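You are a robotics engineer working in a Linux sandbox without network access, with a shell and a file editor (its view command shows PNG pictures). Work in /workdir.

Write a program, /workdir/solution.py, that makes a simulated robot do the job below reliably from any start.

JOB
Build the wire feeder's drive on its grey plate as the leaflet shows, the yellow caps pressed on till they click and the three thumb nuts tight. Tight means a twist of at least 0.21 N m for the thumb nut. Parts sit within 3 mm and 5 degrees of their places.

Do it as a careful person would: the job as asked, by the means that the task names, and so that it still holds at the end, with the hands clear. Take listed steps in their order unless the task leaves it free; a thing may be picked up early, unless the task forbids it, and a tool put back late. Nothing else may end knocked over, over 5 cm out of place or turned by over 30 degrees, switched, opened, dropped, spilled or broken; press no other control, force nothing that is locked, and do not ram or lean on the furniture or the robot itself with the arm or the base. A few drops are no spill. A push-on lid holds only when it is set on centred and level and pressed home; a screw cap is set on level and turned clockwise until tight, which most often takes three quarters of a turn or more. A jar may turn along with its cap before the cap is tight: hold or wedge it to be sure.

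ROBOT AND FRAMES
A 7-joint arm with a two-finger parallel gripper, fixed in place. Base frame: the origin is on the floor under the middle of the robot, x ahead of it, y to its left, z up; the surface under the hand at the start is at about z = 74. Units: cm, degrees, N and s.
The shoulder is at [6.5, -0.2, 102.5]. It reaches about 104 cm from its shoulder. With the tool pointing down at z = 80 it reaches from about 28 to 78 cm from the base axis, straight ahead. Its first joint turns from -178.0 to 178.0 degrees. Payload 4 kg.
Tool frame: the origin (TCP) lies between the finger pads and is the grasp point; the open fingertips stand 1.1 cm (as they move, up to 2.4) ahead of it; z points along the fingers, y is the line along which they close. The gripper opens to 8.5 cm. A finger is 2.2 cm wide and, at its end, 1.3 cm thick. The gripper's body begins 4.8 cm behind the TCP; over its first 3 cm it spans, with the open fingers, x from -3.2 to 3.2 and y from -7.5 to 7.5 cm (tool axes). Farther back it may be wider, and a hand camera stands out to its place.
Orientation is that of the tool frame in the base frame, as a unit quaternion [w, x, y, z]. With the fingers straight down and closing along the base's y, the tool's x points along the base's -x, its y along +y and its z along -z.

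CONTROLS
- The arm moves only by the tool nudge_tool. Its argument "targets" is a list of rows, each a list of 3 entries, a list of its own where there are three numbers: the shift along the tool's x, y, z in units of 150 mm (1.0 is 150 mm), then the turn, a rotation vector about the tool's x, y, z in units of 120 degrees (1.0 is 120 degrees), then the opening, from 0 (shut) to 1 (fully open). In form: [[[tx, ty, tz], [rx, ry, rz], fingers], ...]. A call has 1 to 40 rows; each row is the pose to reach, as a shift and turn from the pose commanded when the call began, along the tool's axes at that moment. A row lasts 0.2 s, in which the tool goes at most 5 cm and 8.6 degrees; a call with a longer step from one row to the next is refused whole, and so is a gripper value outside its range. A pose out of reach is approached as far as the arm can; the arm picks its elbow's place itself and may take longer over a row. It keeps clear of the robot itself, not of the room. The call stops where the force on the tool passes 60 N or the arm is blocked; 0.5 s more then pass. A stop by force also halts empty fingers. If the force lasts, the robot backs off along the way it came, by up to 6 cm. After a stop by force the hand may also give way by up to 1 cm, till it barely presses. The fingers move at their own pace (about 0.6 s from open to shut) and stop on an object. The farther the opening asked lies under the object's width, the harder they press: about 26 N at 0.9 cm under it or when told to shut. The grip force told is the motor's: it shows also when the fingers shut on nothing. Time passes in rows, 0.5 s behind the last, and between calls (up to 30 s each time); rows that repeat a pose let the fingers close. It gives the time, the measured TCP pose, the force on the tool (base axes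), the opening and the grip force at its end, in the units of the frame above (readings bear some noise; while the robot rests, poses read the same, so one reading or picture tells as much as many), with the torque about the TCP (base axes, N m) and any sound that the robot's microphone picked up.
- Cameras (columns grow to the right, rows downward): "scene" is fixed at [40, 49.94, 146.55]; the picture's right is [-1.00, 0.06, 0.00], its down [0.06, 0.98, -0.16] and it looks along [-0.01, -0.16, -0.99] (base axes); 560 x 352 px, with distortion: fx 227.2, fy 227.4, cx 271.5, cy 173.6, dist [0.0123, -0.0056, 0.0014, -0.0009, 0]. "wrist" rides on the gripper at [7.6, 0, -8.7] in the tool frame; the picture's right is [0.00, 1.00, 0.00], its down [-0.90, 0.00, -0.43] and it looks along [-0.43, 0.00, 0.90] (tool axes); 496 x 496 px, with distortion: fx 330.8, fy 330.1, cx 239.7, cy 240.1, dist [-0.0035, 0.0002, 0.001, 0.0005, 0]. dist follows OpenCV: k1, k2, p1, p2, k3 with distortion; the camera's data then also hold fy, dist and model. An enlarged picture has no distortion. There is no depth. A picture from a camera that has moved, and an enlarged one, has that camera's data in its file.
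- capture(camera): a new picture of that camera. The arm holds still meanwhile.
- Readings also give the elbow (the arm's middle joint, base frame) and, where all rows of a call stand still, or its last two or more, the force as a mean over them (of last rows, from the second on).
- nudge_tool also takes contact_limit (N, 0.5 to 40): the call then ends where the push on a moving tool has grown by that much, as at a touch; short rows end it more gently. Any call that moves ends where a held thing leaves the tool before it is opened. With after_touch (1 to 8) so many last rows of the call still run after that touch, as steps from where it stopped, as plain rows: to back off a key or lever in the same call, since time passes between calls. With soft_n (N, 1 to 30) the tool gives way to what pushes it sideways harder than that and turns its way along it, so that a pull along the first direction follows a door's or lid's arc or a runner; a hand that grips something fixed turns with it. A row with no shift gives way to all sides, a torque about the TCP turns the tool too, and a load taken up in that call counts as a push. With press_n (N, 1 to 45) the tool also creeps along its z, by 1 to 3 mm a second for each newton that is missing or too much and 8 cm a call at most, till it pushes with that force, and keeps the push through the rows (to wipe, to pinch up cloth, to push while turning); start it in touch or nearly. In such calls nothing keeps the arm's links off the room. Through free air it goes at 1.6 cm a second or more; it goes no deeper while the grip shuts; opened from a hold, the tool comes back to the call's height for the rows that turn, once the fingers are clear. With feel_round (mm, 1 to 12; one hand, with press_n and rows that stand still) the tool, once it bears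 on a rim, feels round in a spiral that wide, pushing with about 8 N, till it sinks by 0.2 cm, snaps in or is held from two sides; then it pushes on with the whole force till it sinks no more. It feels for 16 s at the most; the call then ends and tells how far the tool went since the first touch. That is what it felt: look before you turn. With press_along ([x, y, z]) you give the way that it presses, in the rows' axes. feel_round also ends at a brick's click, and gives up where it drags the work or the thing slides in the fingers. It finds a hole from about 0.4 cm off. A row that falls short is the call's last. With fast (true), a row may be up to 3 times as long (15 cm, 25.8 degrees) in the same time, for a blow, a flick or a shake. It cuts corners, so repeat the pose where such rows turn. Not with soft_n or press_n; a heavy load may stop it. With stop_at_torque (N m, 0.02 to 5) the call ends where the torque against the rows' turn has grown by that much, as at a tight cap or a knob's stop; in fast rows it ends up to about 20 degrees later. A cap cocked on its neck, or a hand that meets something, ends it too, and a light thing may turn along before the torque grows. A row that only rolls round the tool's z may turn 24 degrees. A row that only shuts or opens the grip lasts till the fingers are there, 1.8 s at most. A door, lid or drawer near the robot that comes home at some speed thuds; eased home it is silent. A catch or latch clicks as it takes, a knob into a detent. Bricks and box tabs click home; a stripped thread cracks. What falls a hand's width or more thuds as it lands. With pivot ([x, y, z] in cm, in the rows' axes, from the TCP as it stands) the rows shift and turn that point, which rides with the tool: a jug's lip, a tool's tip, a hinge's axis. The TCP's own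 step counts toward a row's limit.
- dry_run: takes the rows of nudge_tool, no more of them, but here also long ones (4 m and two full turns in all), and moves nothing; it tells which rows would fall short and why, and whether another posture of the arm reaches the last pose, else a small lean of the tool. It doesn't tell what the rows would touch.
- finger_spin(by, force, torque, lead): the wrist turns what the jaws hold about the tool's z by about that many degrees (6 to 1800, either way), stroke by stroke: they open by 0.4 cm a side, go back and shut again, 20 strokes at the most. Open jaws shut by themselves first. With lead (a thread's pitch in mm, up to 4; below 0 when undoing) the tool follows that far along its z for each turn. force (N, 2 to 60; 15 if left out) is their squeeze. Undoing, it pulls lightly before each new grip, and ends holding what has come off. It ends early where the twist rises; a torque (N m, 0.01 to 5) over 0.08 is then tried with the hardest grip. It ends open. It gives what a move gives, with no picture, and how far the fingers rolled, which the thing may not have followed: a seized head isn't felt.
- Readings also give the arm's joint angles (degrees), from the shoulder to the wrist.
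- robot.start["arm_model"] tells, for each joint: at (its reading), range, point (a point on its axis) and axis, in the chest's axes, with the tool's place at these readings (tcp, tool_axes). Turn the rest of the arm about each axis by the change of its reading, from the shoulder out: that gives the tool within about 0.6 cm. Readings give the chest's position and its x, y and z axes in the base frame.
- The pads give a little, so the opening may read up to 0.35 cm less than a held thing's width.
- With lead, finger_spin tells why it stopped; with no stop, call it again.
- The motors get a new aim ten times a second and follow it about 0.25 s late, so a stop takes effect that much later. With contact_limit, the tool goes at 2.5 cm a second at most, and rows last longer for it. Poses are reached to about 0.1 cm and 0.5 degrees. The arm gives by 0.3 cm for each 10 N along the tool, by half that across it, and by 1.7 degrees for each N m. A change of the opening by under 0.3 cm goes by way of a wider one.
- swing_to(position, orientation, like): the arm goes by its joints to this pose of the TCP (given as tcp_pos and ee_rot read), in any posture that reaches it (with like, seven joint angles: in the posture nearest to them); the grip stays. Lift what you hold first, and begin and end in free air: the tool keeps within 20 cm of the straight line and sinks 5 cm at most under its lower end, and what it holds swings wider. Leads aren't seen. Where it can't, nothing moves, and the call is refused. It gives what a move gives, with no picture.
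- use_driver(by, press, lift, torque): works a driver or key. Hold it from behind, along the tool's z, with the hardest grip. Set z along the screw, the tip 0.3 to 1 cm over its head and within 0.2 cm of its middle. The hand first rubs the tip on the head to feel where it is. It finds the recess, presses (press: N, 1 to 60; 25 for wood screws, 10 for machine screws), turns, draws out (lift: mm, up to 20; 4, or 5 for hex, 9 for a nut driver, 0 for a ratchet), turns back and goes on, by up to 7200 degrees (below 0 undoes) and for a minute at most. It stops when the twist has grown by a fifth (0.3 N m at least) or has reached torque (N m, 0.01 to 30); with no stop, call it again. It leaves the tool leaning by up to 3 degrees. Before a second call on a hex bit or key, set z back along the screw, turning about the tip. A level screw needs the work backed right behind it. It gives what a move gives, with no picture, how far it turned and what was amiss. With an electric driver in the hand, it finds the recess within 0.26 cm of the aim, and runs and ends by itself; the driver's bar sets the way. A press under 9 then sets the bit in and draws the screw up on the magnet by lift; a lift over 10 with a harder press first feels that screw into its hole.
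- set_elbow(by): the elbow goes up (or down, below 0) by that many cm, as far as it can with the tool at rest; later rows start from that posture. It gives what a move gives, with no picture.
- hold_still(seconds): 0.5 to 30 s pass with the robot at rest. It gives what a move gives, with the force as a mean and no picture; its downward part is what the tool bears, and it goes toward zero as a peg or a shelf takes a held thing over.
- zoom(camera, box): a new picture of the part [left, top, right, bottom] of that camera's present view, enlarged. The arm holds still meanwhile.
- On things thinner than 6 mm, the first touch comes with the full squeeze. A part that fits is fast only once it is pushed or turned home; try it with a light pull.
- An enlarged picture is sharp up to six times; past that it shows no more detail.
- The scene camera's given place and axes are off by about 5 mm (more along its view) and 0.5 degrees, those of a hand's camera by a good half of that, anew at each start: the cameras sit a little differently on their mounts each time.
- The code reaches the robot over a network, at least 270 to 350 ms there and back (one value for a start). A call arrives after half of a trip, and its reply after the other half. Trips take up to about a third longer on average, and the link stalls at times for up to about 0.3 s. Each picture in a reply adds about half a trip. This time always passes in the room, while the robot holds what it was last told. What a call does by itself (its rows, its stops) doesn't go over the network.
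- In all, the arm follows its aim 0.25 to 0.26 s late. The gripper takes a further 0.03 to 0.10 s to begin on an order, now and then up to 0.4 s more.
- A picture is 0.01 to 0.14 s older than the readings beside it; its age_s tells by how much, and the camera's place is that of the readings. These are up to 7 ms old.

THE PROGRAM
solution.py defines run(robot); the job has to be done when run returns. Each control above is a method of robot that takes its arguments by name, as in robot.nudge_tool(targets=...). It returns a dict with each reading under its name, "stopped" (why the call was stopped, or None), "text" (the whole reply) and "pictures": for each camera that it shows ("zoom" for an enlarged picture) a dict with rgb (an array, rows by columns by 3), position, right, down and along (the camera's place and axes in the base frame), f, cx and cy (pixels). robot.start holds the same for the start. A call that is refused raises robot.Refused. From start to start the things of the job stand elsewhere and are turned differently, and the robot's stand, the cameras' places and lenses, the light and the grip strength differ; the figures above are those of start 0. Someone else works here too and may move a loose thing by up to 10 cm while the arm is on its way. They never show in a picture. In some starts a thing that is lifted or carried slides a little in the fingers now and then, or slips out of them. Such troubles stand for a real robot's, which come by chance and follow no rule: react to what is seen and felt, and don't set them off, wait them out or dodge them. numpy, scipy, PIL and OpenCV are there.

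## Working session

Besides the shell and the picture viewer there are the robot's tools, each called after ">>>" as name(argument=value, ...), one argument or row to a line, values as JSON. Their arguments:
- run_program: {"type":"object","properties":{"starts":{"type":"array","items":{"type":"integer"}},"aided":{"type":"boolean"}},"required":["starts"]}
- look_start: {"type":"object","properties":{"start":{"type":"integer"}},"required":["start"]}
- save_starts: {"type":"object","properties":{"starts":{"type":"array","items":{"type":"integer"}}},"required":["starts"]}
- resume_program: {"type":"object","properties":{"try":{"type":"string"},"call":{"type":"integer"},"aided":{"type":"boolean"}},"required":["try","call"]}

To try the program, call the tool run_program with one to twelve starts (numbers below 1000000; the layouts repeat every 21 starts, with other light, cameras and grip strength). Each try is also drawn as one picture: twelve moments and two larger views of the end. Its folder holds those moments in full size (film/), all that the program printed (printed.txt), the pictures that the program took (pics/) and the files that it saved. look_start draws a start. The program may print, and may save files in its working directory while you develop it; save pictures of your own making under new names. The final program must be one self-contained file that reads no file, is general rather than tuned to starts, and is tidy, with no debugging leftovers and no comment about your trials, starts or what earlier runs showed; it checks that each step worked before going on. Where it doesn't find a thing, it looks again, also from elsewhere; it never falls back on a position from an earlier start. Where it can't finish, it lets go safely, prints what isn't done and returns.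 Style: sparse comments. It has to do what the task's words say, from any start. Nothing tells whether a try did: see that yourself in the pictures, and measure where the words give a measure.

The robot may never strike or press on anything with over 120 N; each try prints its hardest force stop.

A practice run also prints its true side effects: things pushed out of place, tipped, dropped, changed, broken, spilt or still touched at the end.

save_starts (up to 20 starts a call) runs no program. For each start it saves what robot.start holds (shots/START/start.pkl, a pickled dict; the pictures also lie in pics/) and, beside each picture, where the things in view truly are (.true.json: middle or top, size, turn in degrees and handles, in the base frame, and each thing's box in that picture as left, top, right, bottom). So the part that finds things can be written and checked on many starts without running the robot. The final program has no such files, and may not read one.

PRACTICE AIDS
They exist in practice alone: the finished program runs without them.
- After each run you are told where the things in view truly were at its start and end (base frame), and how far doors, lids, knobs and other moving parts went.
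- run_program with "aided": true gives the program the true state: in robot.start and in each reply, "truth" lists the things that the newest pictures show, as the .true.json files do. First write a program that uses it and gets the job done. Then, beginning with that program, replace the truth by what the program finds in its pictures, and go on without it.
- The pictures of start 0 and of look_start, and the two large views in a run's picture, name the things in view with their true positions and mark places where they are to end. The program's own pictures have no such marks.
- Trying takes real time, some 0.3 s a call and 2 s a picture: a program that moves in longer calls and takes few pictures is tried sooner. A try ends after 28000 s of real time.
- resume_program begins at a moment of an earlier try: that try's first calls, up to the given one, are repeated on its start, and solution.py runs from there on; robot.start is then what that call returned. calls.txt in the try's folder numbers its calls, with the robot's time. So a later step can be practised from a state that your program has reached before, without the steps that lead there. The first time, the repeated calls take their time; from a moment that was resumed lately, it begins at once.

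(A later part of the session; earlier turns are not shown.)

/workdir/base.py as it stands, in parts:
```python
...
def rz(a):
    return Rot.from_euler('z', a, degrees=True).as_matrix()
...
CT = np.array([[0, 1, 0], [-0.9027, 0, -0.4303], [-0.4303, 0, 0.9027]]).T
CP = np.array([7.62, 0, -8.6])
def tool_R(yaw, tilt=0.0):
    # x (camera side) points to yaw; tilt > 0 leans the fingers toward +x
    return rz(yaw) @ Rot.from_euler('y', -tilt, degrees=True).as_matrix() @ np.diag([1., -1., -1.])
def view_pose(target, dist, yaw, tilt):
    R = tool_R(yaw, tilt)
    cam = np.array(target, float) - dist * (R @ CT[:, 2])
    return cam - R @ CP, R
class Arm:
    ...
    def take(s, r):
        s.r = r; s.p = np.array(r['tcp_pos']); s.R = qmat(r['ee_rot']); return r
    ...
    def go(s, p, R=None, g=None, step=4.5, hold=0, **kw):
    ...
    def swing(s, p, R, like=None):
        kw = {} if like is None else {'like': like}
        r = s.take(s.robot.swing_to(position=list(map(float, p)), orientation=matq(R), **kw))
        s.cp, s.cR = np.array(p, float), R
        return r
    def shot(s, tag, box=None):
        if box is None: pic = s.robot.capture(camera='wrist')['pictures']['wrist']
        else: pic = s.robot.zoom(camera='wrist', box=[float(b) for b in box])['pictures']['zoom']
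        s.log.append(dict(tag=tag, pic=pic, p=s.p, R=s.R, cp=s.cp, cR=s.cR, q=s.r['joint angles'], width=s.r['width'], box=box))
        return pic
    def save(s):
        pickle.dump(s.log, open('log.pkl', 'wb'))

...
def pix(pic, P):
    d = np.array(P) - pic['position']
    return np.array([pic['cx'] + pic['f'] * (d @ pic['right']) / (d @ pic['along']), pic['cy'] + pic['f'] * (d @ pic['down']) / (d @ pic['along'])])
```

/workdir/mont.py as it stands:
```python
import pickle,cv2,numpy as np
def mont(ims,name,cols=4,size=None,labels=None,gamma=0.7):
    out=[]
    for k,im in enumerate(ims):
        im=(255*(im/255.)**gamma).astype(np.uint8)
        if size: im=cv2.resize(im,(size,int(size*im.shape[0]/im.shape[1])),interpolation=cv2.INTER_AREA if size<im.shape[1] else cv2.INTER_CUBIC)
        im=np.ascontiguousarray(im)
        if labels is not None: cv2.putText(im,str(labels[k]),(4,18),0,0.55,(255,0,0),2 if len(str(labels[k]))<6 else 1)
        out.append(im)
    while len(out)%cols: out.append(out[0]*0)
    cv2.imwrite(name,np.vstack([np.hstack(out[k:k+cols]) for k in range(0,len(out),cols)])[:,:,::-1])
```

```bash
mkdir -p /workdir/src; cd /workdir; cat > src/a_geom.py <<'EOF'
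import math
from dataclasses import dataclass, field

import cv2
import numpy as np
from scipy.spatial import ConvexHull
from scipy.spatial.transform import Rotation

X, Y, Z = np.eye(3)


# ---------------------------------------------------------------- poses (4 x 4, cm and degrees)

def pose(at=(0, 0, 0), turn=(0, 0, 0)):
    T = np.eye(4)
    T[:3, :3] = Rotation.from_rotvec(turn, degrees=True).as_matrix()
    T[:3, 3] = at
    return T


def flat(x, y, z, yaw=0.0):
    return pose((x, y, z), (0, 0, yaw))


def frame(at, axes):
    T = np.eye(4)
    T[:3, :3] = Rotation.from_matrix(axes).as_matrix()
    T[:3, 3] = at
    return T


def inv(T):
    return np.linalg.inv(T)


def apply(T, points):
    return np.asarray(points) @ T[:3, :3].T + T[:3, 3]


def turn_of(T):
    return Rotation.from_matrix(T[:3, :3]).as_rotvec(degrees=True)


def heading(v):
    return math.degrees(math.atan2(v[1], v[0]))


def wrap(angle, period=360.0):
    return (angle + period / 2) % period - period / 2


def norm(v):
    return float(np.linalg.norm(v))


def unit(v):
    return np.asarray(v) / (np.linalg.norm(v, axis=-1, keepdims=True) + 1e-12)


def between(a, b):
    return math.degrees(math.acos(np.clip(unit(a) @ unit(b), -1, 1)))


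def shifted(T, by):
    return pose(by) @ T


# ---------------------------------------------------------------- shapes

class Shape:
    """Convex solids, with sample points on their sharp edges and the cones that give round outlines."""

    def __init__(self, spacing=0.2):
        self.spacing = spacing
        self.solids, self.planes, self.cones = [], [], []
        self.points, self.tangents = np.zeros((0, 3)), np.zeros((0, 3))

    def _steps(self, length):
        n = max(1, round(length / self.spacing))
        return (np.arange(n)[:, None] + 0.5) / n

    def _add(self, points, tangents):
        self.points = np.vstack([self.points, points])
        self.tangents = np.vstack([self.tangents, np.broadcast_to(tangents, points.shape)])

    @staticmethod
    def _spokes(axis, n):
        u = unit(np.cross(axis, X if abs(axis[0]) < 0.9 else Y))
        a = np.arange(n)[:, None] * 2 * np.pi / n
        return u * np.cos(a) + np.cross(axis, u) * np.sin(a)

    def solid(self, corners):
        self.solids.append(np.array(corners, float))
        self.planes.append(np.unique(ConvexHull(corners).equations.round(5), axis=0))
        return self

    def line(self, a, b):
        a, b = np.array(a, float), np.array(b, float)
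        self._add(a + (b - a) * self._steps(norm(b - a)), unit(b - a))
        return self

    def loop(self, outline, z):
        for a, b in zip(outline, outline[1:] + outline[:1]):
            self.line((*a, z), (*b, z))
        return self

    def ring(self, centre, radius, axis=Z):
        spokes = self._spokes(axis, max(12, round(2 * np.pi * radius / self.spacing)))
        self._add(centre + radius * spokes, np.cross(axis, spokes))
        return self

    def prism(self, outline, z0, z1, edges=True):
        if edges:
            self.loop(outline, z0).loop(outline, z1)
            for p in outline:
                self.line((*p, z0), (*p, z1))
        return self.solid([(*p, z) for p in outline for z in (z0, z1)])

    def box(self, x0, x1, y0, y1, z0, z1, edges=True):
        return self.prism(rectangle(x0, x1, y0, y1), z0, z1, edges)

    def turned(self, base, profile, rings=None, axis=Z, outline=True):
        """A convex body of revolution; profile holds (height, radius), rings which of them show as edges."""
        base, spokes = np.array(base, float), self._spokes(axis, 16)
        self.solid(np.vstack([base + h * axis + r * spokes for h, r in profile]))
        for k in range(len(profile)) if rings is None else rings:
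            self.ring(base + profile[k][0] * axis, profile[k][1], axis)
        for (h0, r0), (h1, r1) in zip(profile, profile[1:]):
            if outline and h1 - h0 > 0.25:
                self.cones.append((base + h0 * axis, axis, h1 - h0, r0, r1))
        return self

    def edges(self, eye):
        """Points and tangents of the edges and outlines that can be seen from eye."""
        points, tangents = [self.points], [self.tangents]
        for base, axis, length, r0, r1 in self.cones:
            v = eye - base
            out = v - (v @ axis) * axis
            c = (r0 + (r1 - r0) / length * (v @ axis)) / (norm(out) + 1e-9)
            if abs(c) > 0.98:
                continue
            for side in (-1, 1):
                spoke = c * unit(out) + side * math.sqrt(1 - c * c) * np.cross(axis, unit(out))
                a, b = base + r0 * spoke, base + length * axis + r1 * spoke
                points.append(a + (b - a) * self._steps(length))
                tangents.append(np.broadcast_to(unit(b - a), points[-1].shape))
        points, tangents = np.vstack(points), np.vstack(tangents)
        seen = ~self.hides(points, eye)
        return points[seen], tangents[seen]

    def hides(self, points, eye, grow=-0.015):
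        hidden = np.zeros(len(points), bool)
        for planes in self.planes:
            start = points @ planes[:, :3].T + planes[:, 3] - grow
            end = planes[:, :3] @ eye + planes[:, 3] - grow
            t = start / np.where(start == end, 1e-12, start - end)
            enter = np.where(start > 0, np.where(end > 0, 2, t), 0).max(1)
            leave = np.where((start <= 0) & (end > 0), t, 1).min(1)
            hidden |= enter < leave
        return hidden

    def distance(self, points):
        """A lower bound of the distance to the shape, below zero inside it."""
        return np.min([(points @ p[:, :3].T + p[:, 3]).max(1) for p in self.planes], axis=0)

    @property
    def corners(self):
        return np.vstack(self.solids)


def rectangle(x0, x1, y0, y1):
    return [(x0, y0), (x1, y0), (x1, y1), (x0, y1)]
EOF
cat > dev_fit.py <<'EOF'
# development-only: bundle fit of shape parameters and poses to edges
import sys; sys.path.insert(0,'/workdir/src')
from a_geom import *
import pickle
np.set_printoptions(precision=3,suppress=True,linewidth=200)
def campose(pic): return frame(pic['position'],np.stack([pic['right'],pic['down'],pic['along']],1))
def proj(pic,Pc):
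    x=Pc[:,0]/Pc[:,2];y=Pc[:,1]/Pc[:,2]
    if 'dist' in pic:
        k1,k2,p1,p2,k3=pic['dist'];r2=x*x+y*y;s=1+k1*r2+k2*r2*r2
        x,y=x*s+2*p1*x*y+p2*(r2+2*x*x),y*s+p1*(r2+2*y*y)+2*p2*x*y
    return np.stack([pic['f']*x+pic['cx'],pic.get('fy',pic['f'])*y+pic['cy']],1)
def prep(pic):
    if 'img' not in pic: pic['img']=cv2.GaussianBlur(np.sqrt(pic['rgb'].astype(np.float32)/255),(0,0),0.8)
    return pic['img']
def search(pic,uv,n,sig):
    R=int(2.5*sig+2);s=np.arange(-R,R+.1,.5);t=np.stack([-n[:,1],n[:,0]],1)
    prof=0
    for o in (-1.5,0,1.5):
        q=(uv[:,None]+n[:,None]*s[None,:,None]+o*t[:,None]).astype(np.float32)
        prof=prof+cv2.remap(prep(pic),q[...,0],q[...,1],cv2.INTER_CUBIC,borderMode=cv2.BORDER_REPLICATE)/3
    g=np.linalg.norm(prof[:,2:]-prof[:,:-2],axis=2);s=s[1:-1]
    pk=(g[:,1:-1]>=g[:,:-2])&(g[:,1:-1]>g[:,2:])
    sc=np.where(pk,np.sqrt(g[:,1:-1])*np.exp(-.5*(s[1:-1]/sig)**2),0)
    k=sc.argmax(1)+1;i=np.arange(len(k))
    a,b,c=g[i,k-1],g[i,k],g[i,k+1]
    off=s[k]+.25*(a-c)/np.minimum(a-2*b+c,-1e-9)*(sc.max(1)>0)
    w=np.clip((b-0.008)/0.03,0,1)*(sc.max(1)>0)
    H,W=pic['rgb'].shape[:2]
    w*=(uv[:,0]>4)&(uv[:,0]<W-5)&(uv[:,1]>4)&(uv[:,1]<H-5)
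    return off,w
def overlay(pic,shape,T,scale=1,im=None,col=(0,255,0)):
    if im is None: im=cv2.resize(pic['rgb'],None,fx=scale,fy=scale,interpolation=cv2.INTER_CUBIC)
    p,t=shape.edges(inv(T)[:3,3])
    for u,v in proj(pic,apply(T,p)):
        if 0<=u<2000 and 0<=v<2000: cv2.circle(im,(int(((u+.5)*scale-.5)*16),int(((v+.5)*scale-.5)*16)),12,col,-1,cv2.LINE_AA,4)
    return im
def bundle(pics,make,par,free,poses,x0,prior,sigs=(8,6,4,3,2,2,1.5,1.5,1.2,1.2)):
    """make(par)->shape; poses(x)->list of part-in-camera; prior: sigma for x"""
    par=dict(par);x=np.array(x0,float);prior=np.array(prior,float);x00=x.copy();p00=np.array([par[k] for k in free])
    for sig in sigs:
        sh=make(par);alts=[make({**par,k:par[k]+2e-4}) for k in free]
        Ts=poses(x);Tx=[poses(x+1e-3*e) for e in np.eye(len(x))]
        Js=[];rs=[];ws=[];ids=[]
        for i,(pic,T) in enumerate(zip(pics,Ts)):
            eye=inv(T)[:3,3]
            def alle(s):
                h=s.hides;s.hides=lambda p,e:np.zeros(len(p),bool);o=s.edges(eye);s.hides=h;return o
            p,t=alle(sh);vis=~sh.hides(p,eye)
            if 'occ' in pic:
                for osh,oT in pic['occ']: vis&=~osh.hides(apply(inv(oT)@T,p),inv(oT)[:3,3],0.1)
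            P=p[vis];uv=proj(pic,apply(T,P));tt=proj(pic,apply(T,P+.01*t[vis]))-uv
            ok=np.linalg.norm(tt,axis=1)>0.003*pic['f']/apply(T,P)[:,2];tt=unit(tt);n=np.stack([-tt[:,1],tt[:,0]],1)
            off,w=search(pic,uv,n,sig);w*=ok
            J=np.zeros((len(P),len(x)+len(free)))
            for j in range(len(x)):
                if np.abs(Tx[j][i]-T).max()>1e-12: J[:,j]=((proj(pic,apply(Tx[j][i],P))-uv)*n).sum(1)/1e-3
            for j,s in enumerate(alts):
                q=alle(s)[0]
                if len(q)==len(p): J[:,len(x)+j]=((proj(pic,apply(T,q[vis]))-uv)*n).sum(1)/2e-4
            Js.append(J);rs.append(off);ws.append(w)
        J=np.vstack(Js);r=np.concatenate(rs);w=np.concatenate(ws)
        pw=np.concatenate([1/prior**2,np.full(len(free),1/0.3**2)]);cur=np.concatenate([x-x00,np.array([par[k] for k in free])-p00])
        d=np.zeros(J.shape[1])
        for it in range(4):
            e=r-J@d;W=w/(1+(e/(0.5*sig))**2)/(0.5*sig)**2
            A=J.T@(J*W[:,None])+np.diag(pw)
            d=np.linalg.solve(A,J.T@(W*r)-pw*cur)
        x+=d[:len(x)]
        for j,k in enumerate(free): par[k]+=d[len(x)+j]
    e=r-J@d
    sd=np.sqrt(np.diag(np.linalg.inv(A)))
    return par,x,dict(med=np.median(np.abs(e[w>.5])),frac=(w*(np.abs(e)<1)).sum()/w.sum(),sd=sd)
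EOF
cat > tmp/fitplate.py <<'EOF'
import sys; sys.path.insert(0,'/workdir')
from dev_fit import *
from mont import mont
L=pickle.load(open('runs/005_start2/log.pkl','rb'))
L=L[1::2]
par=dict(W=11.4,F=-8.6,B=8.6,lx0=-11.0,lx1=-7.0,ly0=-7.75,ly1=-6.45,rx0=7.0,rx1=11.0,gx=8.3,gy=-2.1,po=1.25,pq=1.13,pi=0.95,pj=0.85,ph=1.0,
 p2x=6.4,py=4.15,p2h=1.7,p2r=.35,pvx=1.8,pvh=2.5,pvr=.45,sth=4.1,st_r=.4,lvx=8.85,lvy=.75,lvh=2.4,lvr=.35,sx=4.0,sy=-4.1,sh=5.3,sr=.48,s2=.4,sm=3.9,piy=-5.6,pih=2.5,pir=.35,ch=.2,cr=.13)
def make(q):
    q=type('o',(),q);s=Shape(0.2)
    s.loop(rectangle(-q.W,q.W,q.F,q.B),0).box(-q.W,q.W,q.F,q.B,-1,0,False)
    s.loop(rectangle(q.lx0,q.lx1,q.ly0,q.ly1),0).loop(rectangle(q.rx0,q.rx1,q.ly0,q.ly1),0)
    for x in (-q.gx,0,q.gx):
        s.box(x-q.po,x+q.po,q.gy-q.pq,q.gy+q.pq,0,q.ph).loop(rectangle(x-q.pi,x+q.pi,q.gy-q.pj,q.gy+q.pj),q.ph)
    def pin(x,y,r,h,z0=0): s.turned((x,y,0),[(z0,r),(h-q.ch,r),(h,r-q.cr)],rings=[1,2] if z0 else [0,1,2])
    for m in (-1,1):
        pin(m*q.p2x,q.py,q.p2r,q.p2h);pin(m*q.pvx,q.py,q.pvr,q.pvh);pin(m*q.lvx,q.lvy,q.lvr,q.lvh)
        s.turned((m*q.sx,q.sy,0),[(0,q.sr),(q.sm,q.sr)]);pin(m*q.sx,q.sy,q.s2,q.sh,q.sm)
    pin(0,q.py,q.st_r,q.sth);pin(0,q.piy,q.pir,q.pih)
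    return s
pics=[l['pic'] for l in L]
C=[campose(p) for p in pics]
def poses(x):
    P=flat(*x[:4]);H=pose(x[4:7],x[7:10])
    return [inv(c@H@pose(x[10+6*i:13+6*i],x[13+6*i:16+6*i]))@P for i,c in enumerate(C)]
x0=[43.59,38.68,80.8,-45.06]+[0]*6+[0]*6*len(C)
prior=[1,1,1,2]+[.4]*3+[.4]*3+([.03]*3+[.06]*3)*len(C)
_,x,info=bundle(pics,make,par,[],poses,x0,prior,sigs=(10,8,6,4,3))
print(x[:10],info['med'],info['frac'])
x[10:]=0
par,x,info=bundle(pics,make,par,list(par),poses,x,prior,sigs=(4,3,3,2,2,1.5,1.5,1.2,1.2))
print(x[:10],info['med'],info['frac']);print({k:round(float(v),3) for k,v in par.items()});print(x[10:].reshape(-1,6))
pickle.dump((par,x),open('tmp/plate.pkl','wb'))
mont([overlay(pics[i],make(par),poses(x)[i],2) for i in (2,7)],'tmp/a.png',2)
EOF
time python3 tmp/fitplate.py
```

```text
[ 43.636  38.828  80.975 -44.646  -0.216  -0.139   0.047  -0.324   0.17   -0.197] 0.6362453478425957 0.65552086
[ 43.664  38.767  80.982 -44.952  -0.122   0.059  -0.484   0.069  -0.001   0.1  ] 0.2457896208926317 0.8713781
{'W': 11.596, 'F': -8.596, 'B': 8.808, 'lx0': -11.181, 'lx1': -7.099, 'ly0': -7.832, 'ly1': -6.494, 'rx0': 7.108, 'rx1': 11.262, 'gx': 8.431, 'gy': -2.087, 'po': 1.25, 'pq': 1.152, 'pi': 0.95, 'pj': 0.85, 'ph': 1.114, 'p2x': 6.494, 'py': 4.209, 'p2h': 1.87, 'p2r': 0.387, 'pvx': 1.825, 'pvh': 2.707, 'pvr': 0.507, 'sth': 4.395, 'st_r': 0.4, 'lvx': 8.935, 'lvy': 0.754, 'lvh': 2.562, 'lvr': 0.394, 'sx': 4.062, 'sy': -4.167, 'sh': 5.499, 'sr': 0.499, 's2': 0.402, 'sm': 4.01, 'piy': -5.697, 'pih': 2.622, 'pir': 0.398, 'ch': 0.173, 'cr': 0.103}
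[[ 0.022 -0.011 -0.012  0.075  0.015 -0.006]
 [ 0.009 -0.005 -0.029 -0.01   0.007  0.043]
 [-0.012 -0.028 -0.001  0.024 -0.005  0.017]
 [ 0.004  0.003 -0.003 -0.004 -0.098 -0.069]
 [ 0.003  0.    -0.024  0.131 -0.037  0.005]
 [-0.012  0.044 -0.018  0.003  0.033  0.067]
 [-0.006 -0.009  0.01  -0.136  0.067 -0.018]
 [ 0.01   0.003 -0.03  -0.139 -0.039 -0.004]
 [-0.013 -0.008  0.023 -0.039  0.048 -0.019]
 [-0.003  0.012  0.081  0.103  0.005 -0.009]]
real	0m24.329s
user	0m25.927s
sys	0m1.296s
```

View /workdir/tmp/a.png

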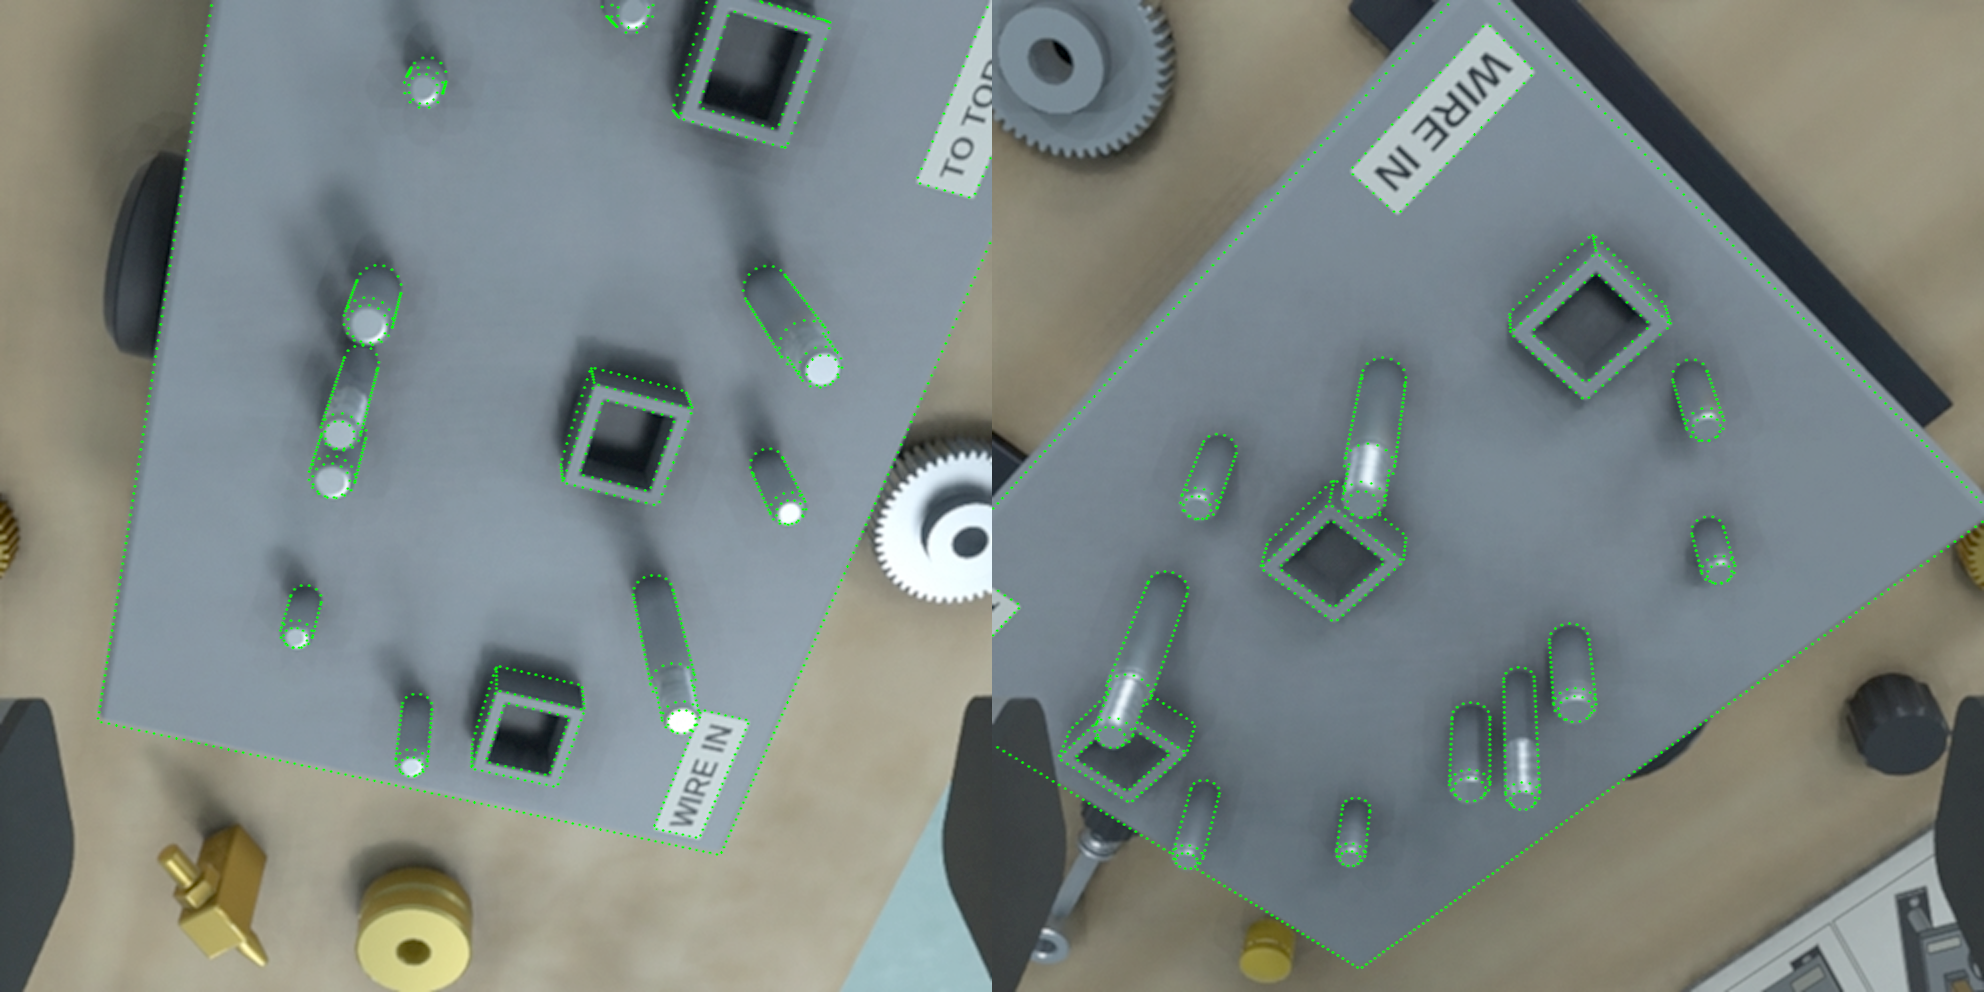

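```bash
cd /workdir; cat base.py > solution.py; cat >> solution.py <<'EOF'
def run(robot):
    np.set_printoptions(precision=3, suppress=True, linewidth=200)
    a = Arm(robot)
    c = np.array([43.66, 38.77, 81.]); Q = rz(-44.95)
    p, R = view_pose(c, 30, 45, 25.5)
    a.swing(p, R, like=[45, 20, 0, 80, 0, 60, 0])
    r = a.take(robot.set_elbow(by=15)); print(r['text'])
    k = 0
    for x, y, yaw, tilt, d, h in [(0, 0, 45, 25.5, 42, 110), (0, 0, 45, 25.5, 30, 150), (0, 0, 45, 25.5, 22, 200), (-6, 0, 45, 25.5, 22, 120), (6, 0, 45, 25.5, 22, 120), (0, 0, 45, 25.5, 30, 150), (0, -4, 45, 0, 24, 100), (0, 4, 45, 0, 24, 100),
                               (-7, 0, 45, 0, 24, 100), (7, 0, 45, 0, 24, 100), (0, 0, 45, 25.5, 30, 150), (0, 0, 45, 55, 30, 150), (0, 0, 45, 55, 42, 110), (0, 0, 135, 0, 30, 150), (0, 0, 135, 0, 22, 150), (-6, 0, 135, 0, 24, 100), (0, 0, 135, 40, 30, 150),
                               (0, 0, 45, 25.5, 30, 150), (0, 0, -45, 0, 30, 150), (0, 0, -45, 0, 22, 150), (6, 0, -45, 0, 24, 100), (0, 0, -45, 40, 30, 150), (0, 0, 45, 25.5, 30, 150)]:
        p, R = view_pose(c + Q @ [x, y, 0], d, yaw, tilt)
        r = a.go(p, R, hold=2)
        if abs(r['joint angles'][2]) > 20:
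            t = r['time']; r = a.take(robot.set_elbow(by=20)); print('elbow', r['time'] - t)
        a.shot('plate', [239.7 - h, 230 - h, 239.7 + h, 230 + h])
        print(r['stopped'], (a.p - p), Rot.from_matrix(a.R @ R.T).as_rotvec(degrees=True), r['joint angles'])
    p, R = view_pose(c, 30, 45, 0)
    p = c + [0, 0, 18]
    for g in (1, 0.7, 0.5, 0.3, 0.15, 0):
        r = a.go(p, R, g=g, hold=4)
        print(g, r['width'], r['finger_force'])
        a.shot('fingers')
    sc = robot.start['pictures']['scene']
    u, v = pix(sc, p + [0, 0, 6])
    for yaw in (45, -45):
        a.go(p, tool_R(yaw), g=0.4, hold=3)
        pic = robot.zoom(camera='scene', box=[u - 55, v - 55, u + 55, v + 55])['pictures']['zoom']
        a.log.append(dict(tag='hand', pic=pic, p=a.p, R=a.R, width=a.r['width']))
    a.save()
EOF
```

```text
(no output)
```

>>> run_program(
  starts=[2],
)

```text
start 2: the program ran to its end; ended at 114 s after 74 calls; force stops 0; side effects: none; picture: runs/007_start2/film.png
truly, at the start (base frame, cm): brass pinion middle [46.6, 57.0, 75.3], turned 148.0 degrees; drive gear middle [32.1, 30.8, 75.0], turned -119.0 degrees; grooved drive roll middle [23.9, 69.1, 75.0], turned -15.0 degrees; drive gear middle [35.2, 68.7, 75.0], turned -76.0 degrees; grooved drive roll middle [26.7, 52.9, 75.0], turned 14.0 degrees; inlet guide middle [15.5, 50.7, 76.0], turned 40.0 degrees; centre guide middle [8.0, 71.2, 76.0], turned 0.0 degrees; outlet guide middle [32.3, 56.8, 76.0], turned 1.0 degrees; pressure arm middle [49.0, 18.0, 76.5], turned 41.0 degrees; pressure roll middle [75.7, 20.3, 75.0], turned -62.0 degrees; tension lever middle [59.1, 26.7, 75.1], turned 60.0 degrees; pressure arm middle [59.2, 12.7, 76.5], turned -9.0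 degrees; pressure roll middle [39.4, 21.6, 75.0], turned -83.0 degrees; tension lever middle [77.6, 6.2, 75.1], turned -117.0 degrees; pivot bridge middle [70.8, 35.4, 74.5], turned -81.0 degrees; retaining cap middle [70.6, 24.3, 74.8], turned 5.0 degrees
truly, at the end (base frame, cm): brass pinion middle [46.6, 57.0, 75.3], turned 148.0 degrees; drive gear middle [32.1, 30.8, 75.0], turned -119.0 degrees; grooved drive roll middle [23.9, 69.1, 75.0], turned -15.0 degrees; drive gear middle [35.2, 68.7, 75.0], turned -76.0 degrees; grooved drive roll middle [26.7, 52.9, 75.0], turned 14.0 degrees; inlet guide middle [15.5, 50.7, 76.0], turned 40.0 degrees; centre guide middle [8.0, 71.2, 76.0], turned 0.0 degrees; outlet guide middle [32.3, 56.8, 76.0], turned 1.0 degrees; pressure arm middle [49.0, 18.0, 76.5], turned 41.0 degrees; tension lever middle [59.1, 26.7, 75.1], turned 60.0 degrees; pressure arm middle [59.2, 12.7, 76.5], turned -9.0 degrees; pressure roll middle [39.4, 21.6, 75.0], turned -83.0 degrees; tension lever middle [77.6, 6.2, 75.1], turned -117.0 degrees; pivot bridge middle [70.8, 35.4, 74.5], turned -81.0 degrees; retaining cap middle [64.6, 32.3, 74.8], turned -141.0 degrees; thumb nut middle [40.4, 61.9, 75.1], turned -179.0 degrees
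2 -0.068] [-0.2   -0.125  0.296] [31.8, 9.8, -17.3, 88.2, 5.3, 57.1, -4.8]
None [-0.08   0.16   0.092] [-0.022  0.097  0.206] [33.1, 14.9, -16.3, 104.7, 9.0, 35.8, -8.8]
None [-0.021  0.019  0.012] [-0.022  0.097  0.206] [36.7, 21.6, -12.1, 112.8, 14.3, 21.1, -13.9]
None [-0.055  0.06   0.142] [-0.022  0.097  0.206] [50.1, 21.7, -6.4, 111.8, 17.9, 22.5, -25.5]
None [-0.037 -0.202  0.012] [-0.022  0.097  0.206] [22.8, 22.5, -18.1, 112.3, 10.3, 21.2, -1.7]
None [-0.1   -0.1    0.082] [-0.022  0.097  0.206] [31.1, 14.9, -18.5, 105.0, 10.0, 35.7, -9.5]
None [ 0.032 -0.003 -0.075] [-0.044  0.106  0.134] [36.1, 35.8, -16.7, 77.8, 10.4, 67.9, -8.6]
None [ 0.01  -0.235 -0.115] [-0.044  0.106  0.134] [38.9, 46.6, -15.3, 57.1, 11.3, 77.7, -6.9]
None [-0.07  -0.01   0.025] [0.    0.    0.134] [44.9, 41.6, -15.7, 66.7, 10.8, 73.1, -14.9]
None [-0.048 -0.229 -0.035] [0.    0.    0.134] [30.7, 41.2, -15.4, 67.6, 10.5, 72.6, -0.5]
None [ 0.03  -0.03   0.142] [0.17  0.056 0.014] [31.2, 15.0, -18.3, 104.8, 9.9, 35.7, -9.7]
elbow 1.2999999999999972
None [1.14  1.29  0.837] [-3.862  4.096  0.262] [76.4, 6.5, 32.8, 145.1, 10.1, -20.3, -11.3]
elbow 3.0
None [ 0.1   -0.11   0.124] [-0.335  0.014 -0.126] [36.4, -21.8, -7.3, 144.6, 128.0, -3.5, -129.1]
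None [ 0.05  -0.03  -0.171] [-0.194 -0.168 -0.178] [55.8, 34.3, 8.3, 68.7, 175.4, -77.4, -93.2]
elbow 1.7000000000000028
None [ 0.006 -0.076 -0.059] [-0.044 -0.106 -0.178] [53.8, 37.1, 10.7, 77.5, 173.1, -66.0, -87.6]
elbow 1.2000000000000028
None [-0.099 -0.103 -0.235] [-0.044 -0.106 -0.178] [66.7, 37.8, 21.2, 74.5, 166.5, -70.1, -90.1]
None [-0.025 -0.115 -0.087] [-0.119 -0.175 -0.179] [23.0, 45.9, 9.9, 61.9, 139.2, -94.9, -55.4]
elbow 2.0
None [ 0.07  -0.03  -0.118] [ 0.067  0.013 -0.01 ] [76.4, 15.7, 38.4, 106.6, 160.9, -36.6, -163.2]
elbow 1.2000000000000028
None [-2.53   0.39   0.099] [  0.07  -12.047  37.718] [80.4, 77.0, 127.4, 87.3, 96.6, -117.1, -175.2]
elbow 1.2999999999999972
None [-0.086 -2.164  7.221] [  0.07  -12.048  37.138] [80.5, 77.1, 127.4, 87.6, 96.7, -117.0, -175.5]
elbow 1.2000000000000028
None [-4.941  2.613  5.315] [  0.07  -12.048  37.138] [80.5, 77.2, 127.4, 87.8, 96.7, -116.9, -175.2]
elbow 1.2000000000000028
None [ 6.645 -9.065  0.843] [17.914 24.563 38.25 ] [80.6, 77.2, 127.4, 88.0, 96.8, -117.0, -175.2]
elbow 2.8999999999999915
None [-0.08  -0.05  -0.048] [-0.309 -0.022  0.033] [100.5, 29.0, 79.1, 106.9, 131.9, -49.7, -137.4]
1 8.52 0.0
0.7 5.93 0.1
0.5 4.18 0.0
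0.3 2.51 0.0
0.15 1.31 0.0
0 0.01 17.1
```

```bash
cd /workdir; python3 - <<'EOF'
s=open('tmp/fitplate.py').read()
head=s[:s.index("pics=[l['pic']")]
head=head.replace("L=L[1::2]","L=[l for l in pickle.load(open('runs/007_start2/log.pkl','rb')) if l['tag']=='plate'][:19]+L[1::2]")
head=head.replace("s.loop(rectangle(-q.W,q.W,q.F,q.B),0).box","s.box")
open('tmp/fitplate2.py','w').write(head+'''
par,x1=pickle.load(open('tmp/plate.pkl','rb'))
from dev_hand import FINGERS
pics=[l['pic'] for l in L]
C=[campose(p) for p in pics]
def poses(x):
    P=flat(*x[:4]);H=pose(x[4:7],x[7:10])
    return [inv(c@H@pose(x[10+6*i:13+6*i],x[13+6*i:16+6*i]))@P for i,c in enumerate(C)]
x0=list(x1[:10])+[0]*6*len(C)
prior=[1,1,1,2]+[.4]*3+[.4]*3+([.02]*3+[.07]*3)*len(C)
free=[k for k in par if k not in 'WFB']
par,x,info=bundle(pics,make,par,free,poses,x0,prior,sigs=(6,4,3,2,2,1.5,1.2,1.2))
print(x[:10],info['sd'][:10],info['med'],info['frac']);print({k:round(float(v),3) for k,v in par.items()})
from base import CT,CP
M=frame(CP,CT)
for i,l in enumerate(L):
    true=C[i]@pose(x[10+6*i:13+6*i],x[13+6*i:16+6*i])@inv(M)
    a=C[i]@inv(M)
    print(i,'cam',(a-true)[:3,3],turn_of(a@inv(true)),'tool',l['p']-true[:3,3],turn_of(frame((0,0,0),l['R'])@inv(true)))
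pickle.dump((par,x),open('tmp/plate2.pkl','wb'))
''')
open('dev_hand.py','w').write('FINGERS=None\n')
EOF
time python3 tmp/fitplate2.py
```

```text
[ 43.643  38.79   80.927 -44.962  -0.101   0.074  -0.262   0.138  -0.02    0.102] [0.08  0.08  0.019 0.032 0.008 0.008 0.021 0.017 0.017 0.034] 0.22822410640533647 0.8485474
{'W': 11.596, 'F': -8.596, 'B': 8.808, 'lx0': -11.123, 'lx1': -7.065, 'ly0': -7.807, 'ly1': -6.476, 'rx0': 7.069, 'rx1': 11.133, 'gx': 8.394, 'gy': -2.097, 'po': 1.25, 'pq': 1.145, 'pi': 0.95, 'pj': 0.85, 'ph': 1.064, 'p2x': 6.469, 'py': 4.174, 'p2h': 1.77, 'p2r': 0.393, 'pvx': 1.817, 'pvh': 2.657, 'pvr': 0.504, 'sth': 4.332, 'st_r': 0.398, 'lvx': 8.891, 'lvy': 0.737, 'lvh': 2.504, 'lvr': 0.397, 'sx': 4.042, 'sy': -4.162, 'sh': 5.448, 'sr': 0.5, 's2': 0.394, 'sm': 4.049, 'piy': -5.683, 'pih': 2.544, 'pir': 0.399, 'ch': 0.145, 'cr': 0.098}
0 cam [-0.009  0.002 -0.104] [0.024 0.019 0.003] tool [ 0.057 -0.009 -0.062] [-0.055 -0.009  0.024]
1 cam [-0.007  0.006 -0.011] [0.004 0.024 0.002] tool [ 0.061 -0.03  -0.019] [-0.127  0.009 -0.018]
2 cam [0.004 0.015 0.063] [-0.004  0.007 -0.015] tool [ 0.054 -0.04   0.075] [-0.126 -0.015 -0.027]
3 cam [ 0.025 -0.027  0.055] [-0.034 -0.021  0.002] tool [ 0.064 -0.075  0.077] [-0.167 -0.042 -0.019]
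4 cam [-0.049  0.039  0.03 ] [ 0.07   0.091 -0.03 ] tool [ 0.039 -0.036  0.072] [-0.056  0.077 -0.051]
5 cam [-0.007  0.016 -0.018] [ 0.036  0.029 -0.006] tool [ 0.063 -0.023  0.045] [-0.111  0.001 -0.034]
6 cam [0.035 0.036 0.038] [0.059 0.026 0.026] tool [ 0.079 -0.042  0.024] [-0.092  0.083  0.047]
7 cam [-0.011 -0.009  0.035] [-0.024  0.064  0.004] tool [ 0.04  -0.087  0.024] [-0.196  0.139  0.008]
8 cam [ 0.04  -0.02   0.029] [-0.014 -0.041  0.06 ] tool [ 0.109 -0.111  0.074] [-0.136 -0.104  0.095]
9 cam [-0.034  0.049  0.028] [0.11  0.079 0.003] tool [ 0.007 -0.039  0.046] [-0.012  0.049  0.012]
10 cam [-0.006 -0.005 -0.02 ] [-0.018  0.017 -0.024] tool [ 0.054 -0.02   0.018] [-0.101 -0.046  0.037]
11 cam [-0.01   0.001  0.003] [ 0.044  0.03  -0.035] tool [ 0.116 -0.02   0.042] [-0.129  0.063  0.007]
12 cam [ 0.015  0.038 -0.077] [ 0.055  0.045 -0.027] tool [ 0.147  0.023 -0.022] [-0.021  0.015 -0.002]
13 cam [-0.002  0.019 -0.022] [ 0.091 -0.001  0.004] tool [ 0.072 -0.059  0.02 ] [-0.129 -0.064  0.016]
14 cam [-0.036  0.023  0.04 ] [0.073 0.006 0.017] tool [ 0.069 -0.039  0.095] [-0.028  0.006  0.035]
15 cam [ 0.014 -0.012  0.043] [-0.024 -0.031  0.021] tool [ 0.111 -0.064  0.08 ] [-0.124 -0.053  0.036]
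16 cam [-0.021  0.027 -0.031] [ 0.088  0.008 -0.022] tool [ 0.022 -0.017  0.024] [0.105 0.026 0.046]
17 cam [-0.017  0.011 -0.01 ] [ 0.014  0.028 -0.016] tool [ 0.067 -0.037  0.002] [-0.085  0.107 -0.007]
18 cam [-0.027  0.004 -0.004] [0.028 0.066 0.015] tool [ 0.034 -0.045  0.006] [-0.149  0.054  0.031]
19 cam [-0.004 -0.005 -0.013] [-0.011  0.009  0.009] tool [ 0.08  -0.055  0.011] [-0.101 -0.025 -0.091]
20 cam [ 0.006 -0.013 -0.013] [-0.003  0.006  0.043] tool [ 0.079 -0.08  -0.012] [-0.191  0.086 -0.009]
21 cam [-0.015 -0.011  0.01 ] [0.051 0.078 0.024] tool [ 0.032 -0.055  0.04 ] [-0.004  0.014 -0.024]
22 cam [-0.012  0.007  0.008] [0.05  0.055 0.002] tool [0.039 0.    0.006] [-0.1    0.068 -0.05 ]
23 cam [-0.01   0.004 -0.027] [0.016 0.056 0.022] tool [ 0.055 -0.066 -0.011] [-0.127  0.063  0.013]
24 cam [ 0.011 -0.031 -0.026] [ 0.052 -0.001  0.041] tool [ 0.071 -0.137  0.015] [-0.007  0.002  0.177]
25 cam [ 0.015 -0.004 -0.03 ] [ 0.073  0.029 -0.005] tool [ 0.087 -0.069  0.045] [-0.053 -0.07  -0.015]
26 cam [-0.009 -0.005 -0.022] [0.101 0.009 0.008] tool [ 0.106 -0.081  0.029] [-0.043 -0.027  0.083]
27 cam [ 0.01   0.006 -0.002] [ 0.057 -0.023 -0.006] tool [ 0.101 -0.058  0.002] [-0.078 -0.007 -0.012]
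28 cam [ 0.017 -0.02   0.054] [ 0.004 -0.026 -0.018] tool [ 0.097 -0.068  0.049] [-0.172 -0.031 -0.083]
real	0m52.372s
user	0m47.517s
sys	0m9.249s
```

```bash
cd /workdir; sed -i "s/^from dev_hand import FINGERS/par.update(po=1.238,pi=.94,pj=.84)/; s/sigs=(6,4,3,2,2,1.5,1.2,1.2)/sigs=(6,4,3,2,2,1.5,1.2,1.2,1.2,1.2)/; s/\[.02\]\*3+\[.07\]/[.01]*3+[.04]/" tmp/fitplate2.py; time python3 tmp/fitplate2.py | head -22
```

```text
[ 43.639  38.816  80.938 -44.978  -0.105   0.071   0.028   0.111  -0.032   0.115] [0.08  0.08  0.012 0.025 0.006 0.006 0.017 0.013 0.012 0.026] 0.2087341688175555 0.8647504
{'W': 11.596, 'F': -8.596, 'B': 8.808, 'lx0': -11.008, 'lx1': -6.992, 'ly0': -7.757, 'ly1': -6.44, 'rx0': 6.995, 'rx1': 11.016, 'gx': 8.307, 'gy': -2.105, 'po': 1.237, 'pq': 1.134, 'pi': 0.932, 'pj': 0.833, 'ph': 1.051, 'p2x': 6.401, 'py': 4.1, 'p2h': 1.706, 'p2r': 0.398, 'pvx': 1.799, 'pvh': 2.628, 'pvr': 0.501, 'sth': 4.295, 'st_r': 0.395, 'lvx': 8.803, 'lvy': 0.696, 'lvh': 2.454, 'lvr': 0.396, 'sx': 4.001, 'sy': -4.15, 'sh': 5.382, 'sr': 0.495, 's2': 0.396, 'sm': 4.0, 'piy': -5.656, 'pih': 2.521, 'pir': 0.396, 'ch': 0.201, 'cr': 0.101}
0 cam [-0.005  0.003 -0.007] [0.007 0.023 0.004] tool [ 0.061 -0.008  0.035] [-0.072 -0.005  0.024]
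1 cam [-0.003  0.004  0.002] [0.006 0.014 0.006] tool [ 0.065 -0.033 -0.006] [-0.126 -0.001 -0.015]
2 cam [0.012 0.009 0.004] [ 0.019 -0.023 -0.015] tool [ 0.061 -0.047  0.016] [-0.103 -0.046 -0.027]
3 cam [-0.002  0.006  0.005] [0.019 0.01  0.002] tool [ 0.037 -0.041  0.027] [-0.115 -0.01  -0.018]
4 cam [-0.003  0.004 -0.017] [ 0.01   0.008 -0.021] tool [ 0.084 -0.072  0.025] [-0.117 -0.005 -0.041]
5 cam [-0.003  0.012 -0.003] [ 0.033  0.017 -0.002] tool [ 0.067 -0.028  0.06 ] [-0.113 -0.01  -0.03 ]
6 cam [0.006 0.001 0.006] [0.02  0.014 0.022] tool [ 0.051 -0.076 -0.008] [-0.132  0.071  0.043]
7 cam [ 0.002 -0.003  0.001] [0.005 0.008 0.006] tool [ 0.053 -0.082 -0.01 ] [-0.167  0.083  0.011]
8 cam [ 0.001  0.004 -0.004] [0.041 0.003 0.027] tool [ 0.069 -0.087  0.042] [-0.081 -0.059  0.062]
9 cam [ 0.003  0.    -0.005] [ 0.046 -0.001  0.031] tool [ 0.044 -0.088  0.014] [-0.076 -0.031  0.04 ]
10 cam [-0.001 -0.006 -0.003] [-0.024  0.005 -0.022] tool [ 0.059 -0.022  0.035] [-0.108 -0.058  0.038]
11 cam [-0.008  0.     0.006] [ 0.026  0.023 -0.03 ] tool [ 0.117 -0.02   0.044] [-0.148  0.056  0.013]
12 cam [-0.016  0.003  0.002] [ 0.032  0.053 -0.023] tool [ 0.117 -0.012  0.057] [-0.044  0.023  0.002]
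13 cam [ 0.008  0.013 -0.009] [ 0.069 -0.027  0.002] tool [ 0.082 -0.065  0.034] [-0.151 -0.09   0.014]
14 cam [ 0.002 -0.006 -0.012] [ 0.054 -0.009  0.008] tool [ 0.106 -0.068  0.044] [-0.047 -0.009  0.025]
15 cam [ 0.004 -0.001  0.011] [ 0.003 -0.024  0.004] tool [ 0.102 -0.053  0.049] [-0.096 -0.045  0.018]
16 cam [ 0.001  0.014 -0.009] [ 0.048 -0.021 -0.016] tool [ 0.045 -0.029  0.046] [ 0.064 -0.004  0.053]
17 cam [-0.008  0.007  0.003] [ 0.014  0.023 -0.016] tool [ 0.075 -0.041  0.015] [-0.085  0.102 -0.008]
18 cam [-0.014 -0.     0.012] [0.022 0.053 0.024] tool [ 0.047 -0.049  0.022] [-0.155  0.041  0.04 ]
19 cam [-0.007  0.002  0.001] [0.008 0.024 0.006] tool [ 0.077 -0.048  0.025] [-0.082 -0.01  -0.093]
real	1m7.226s
user	1m2.450s
sys	0m10.394s
```

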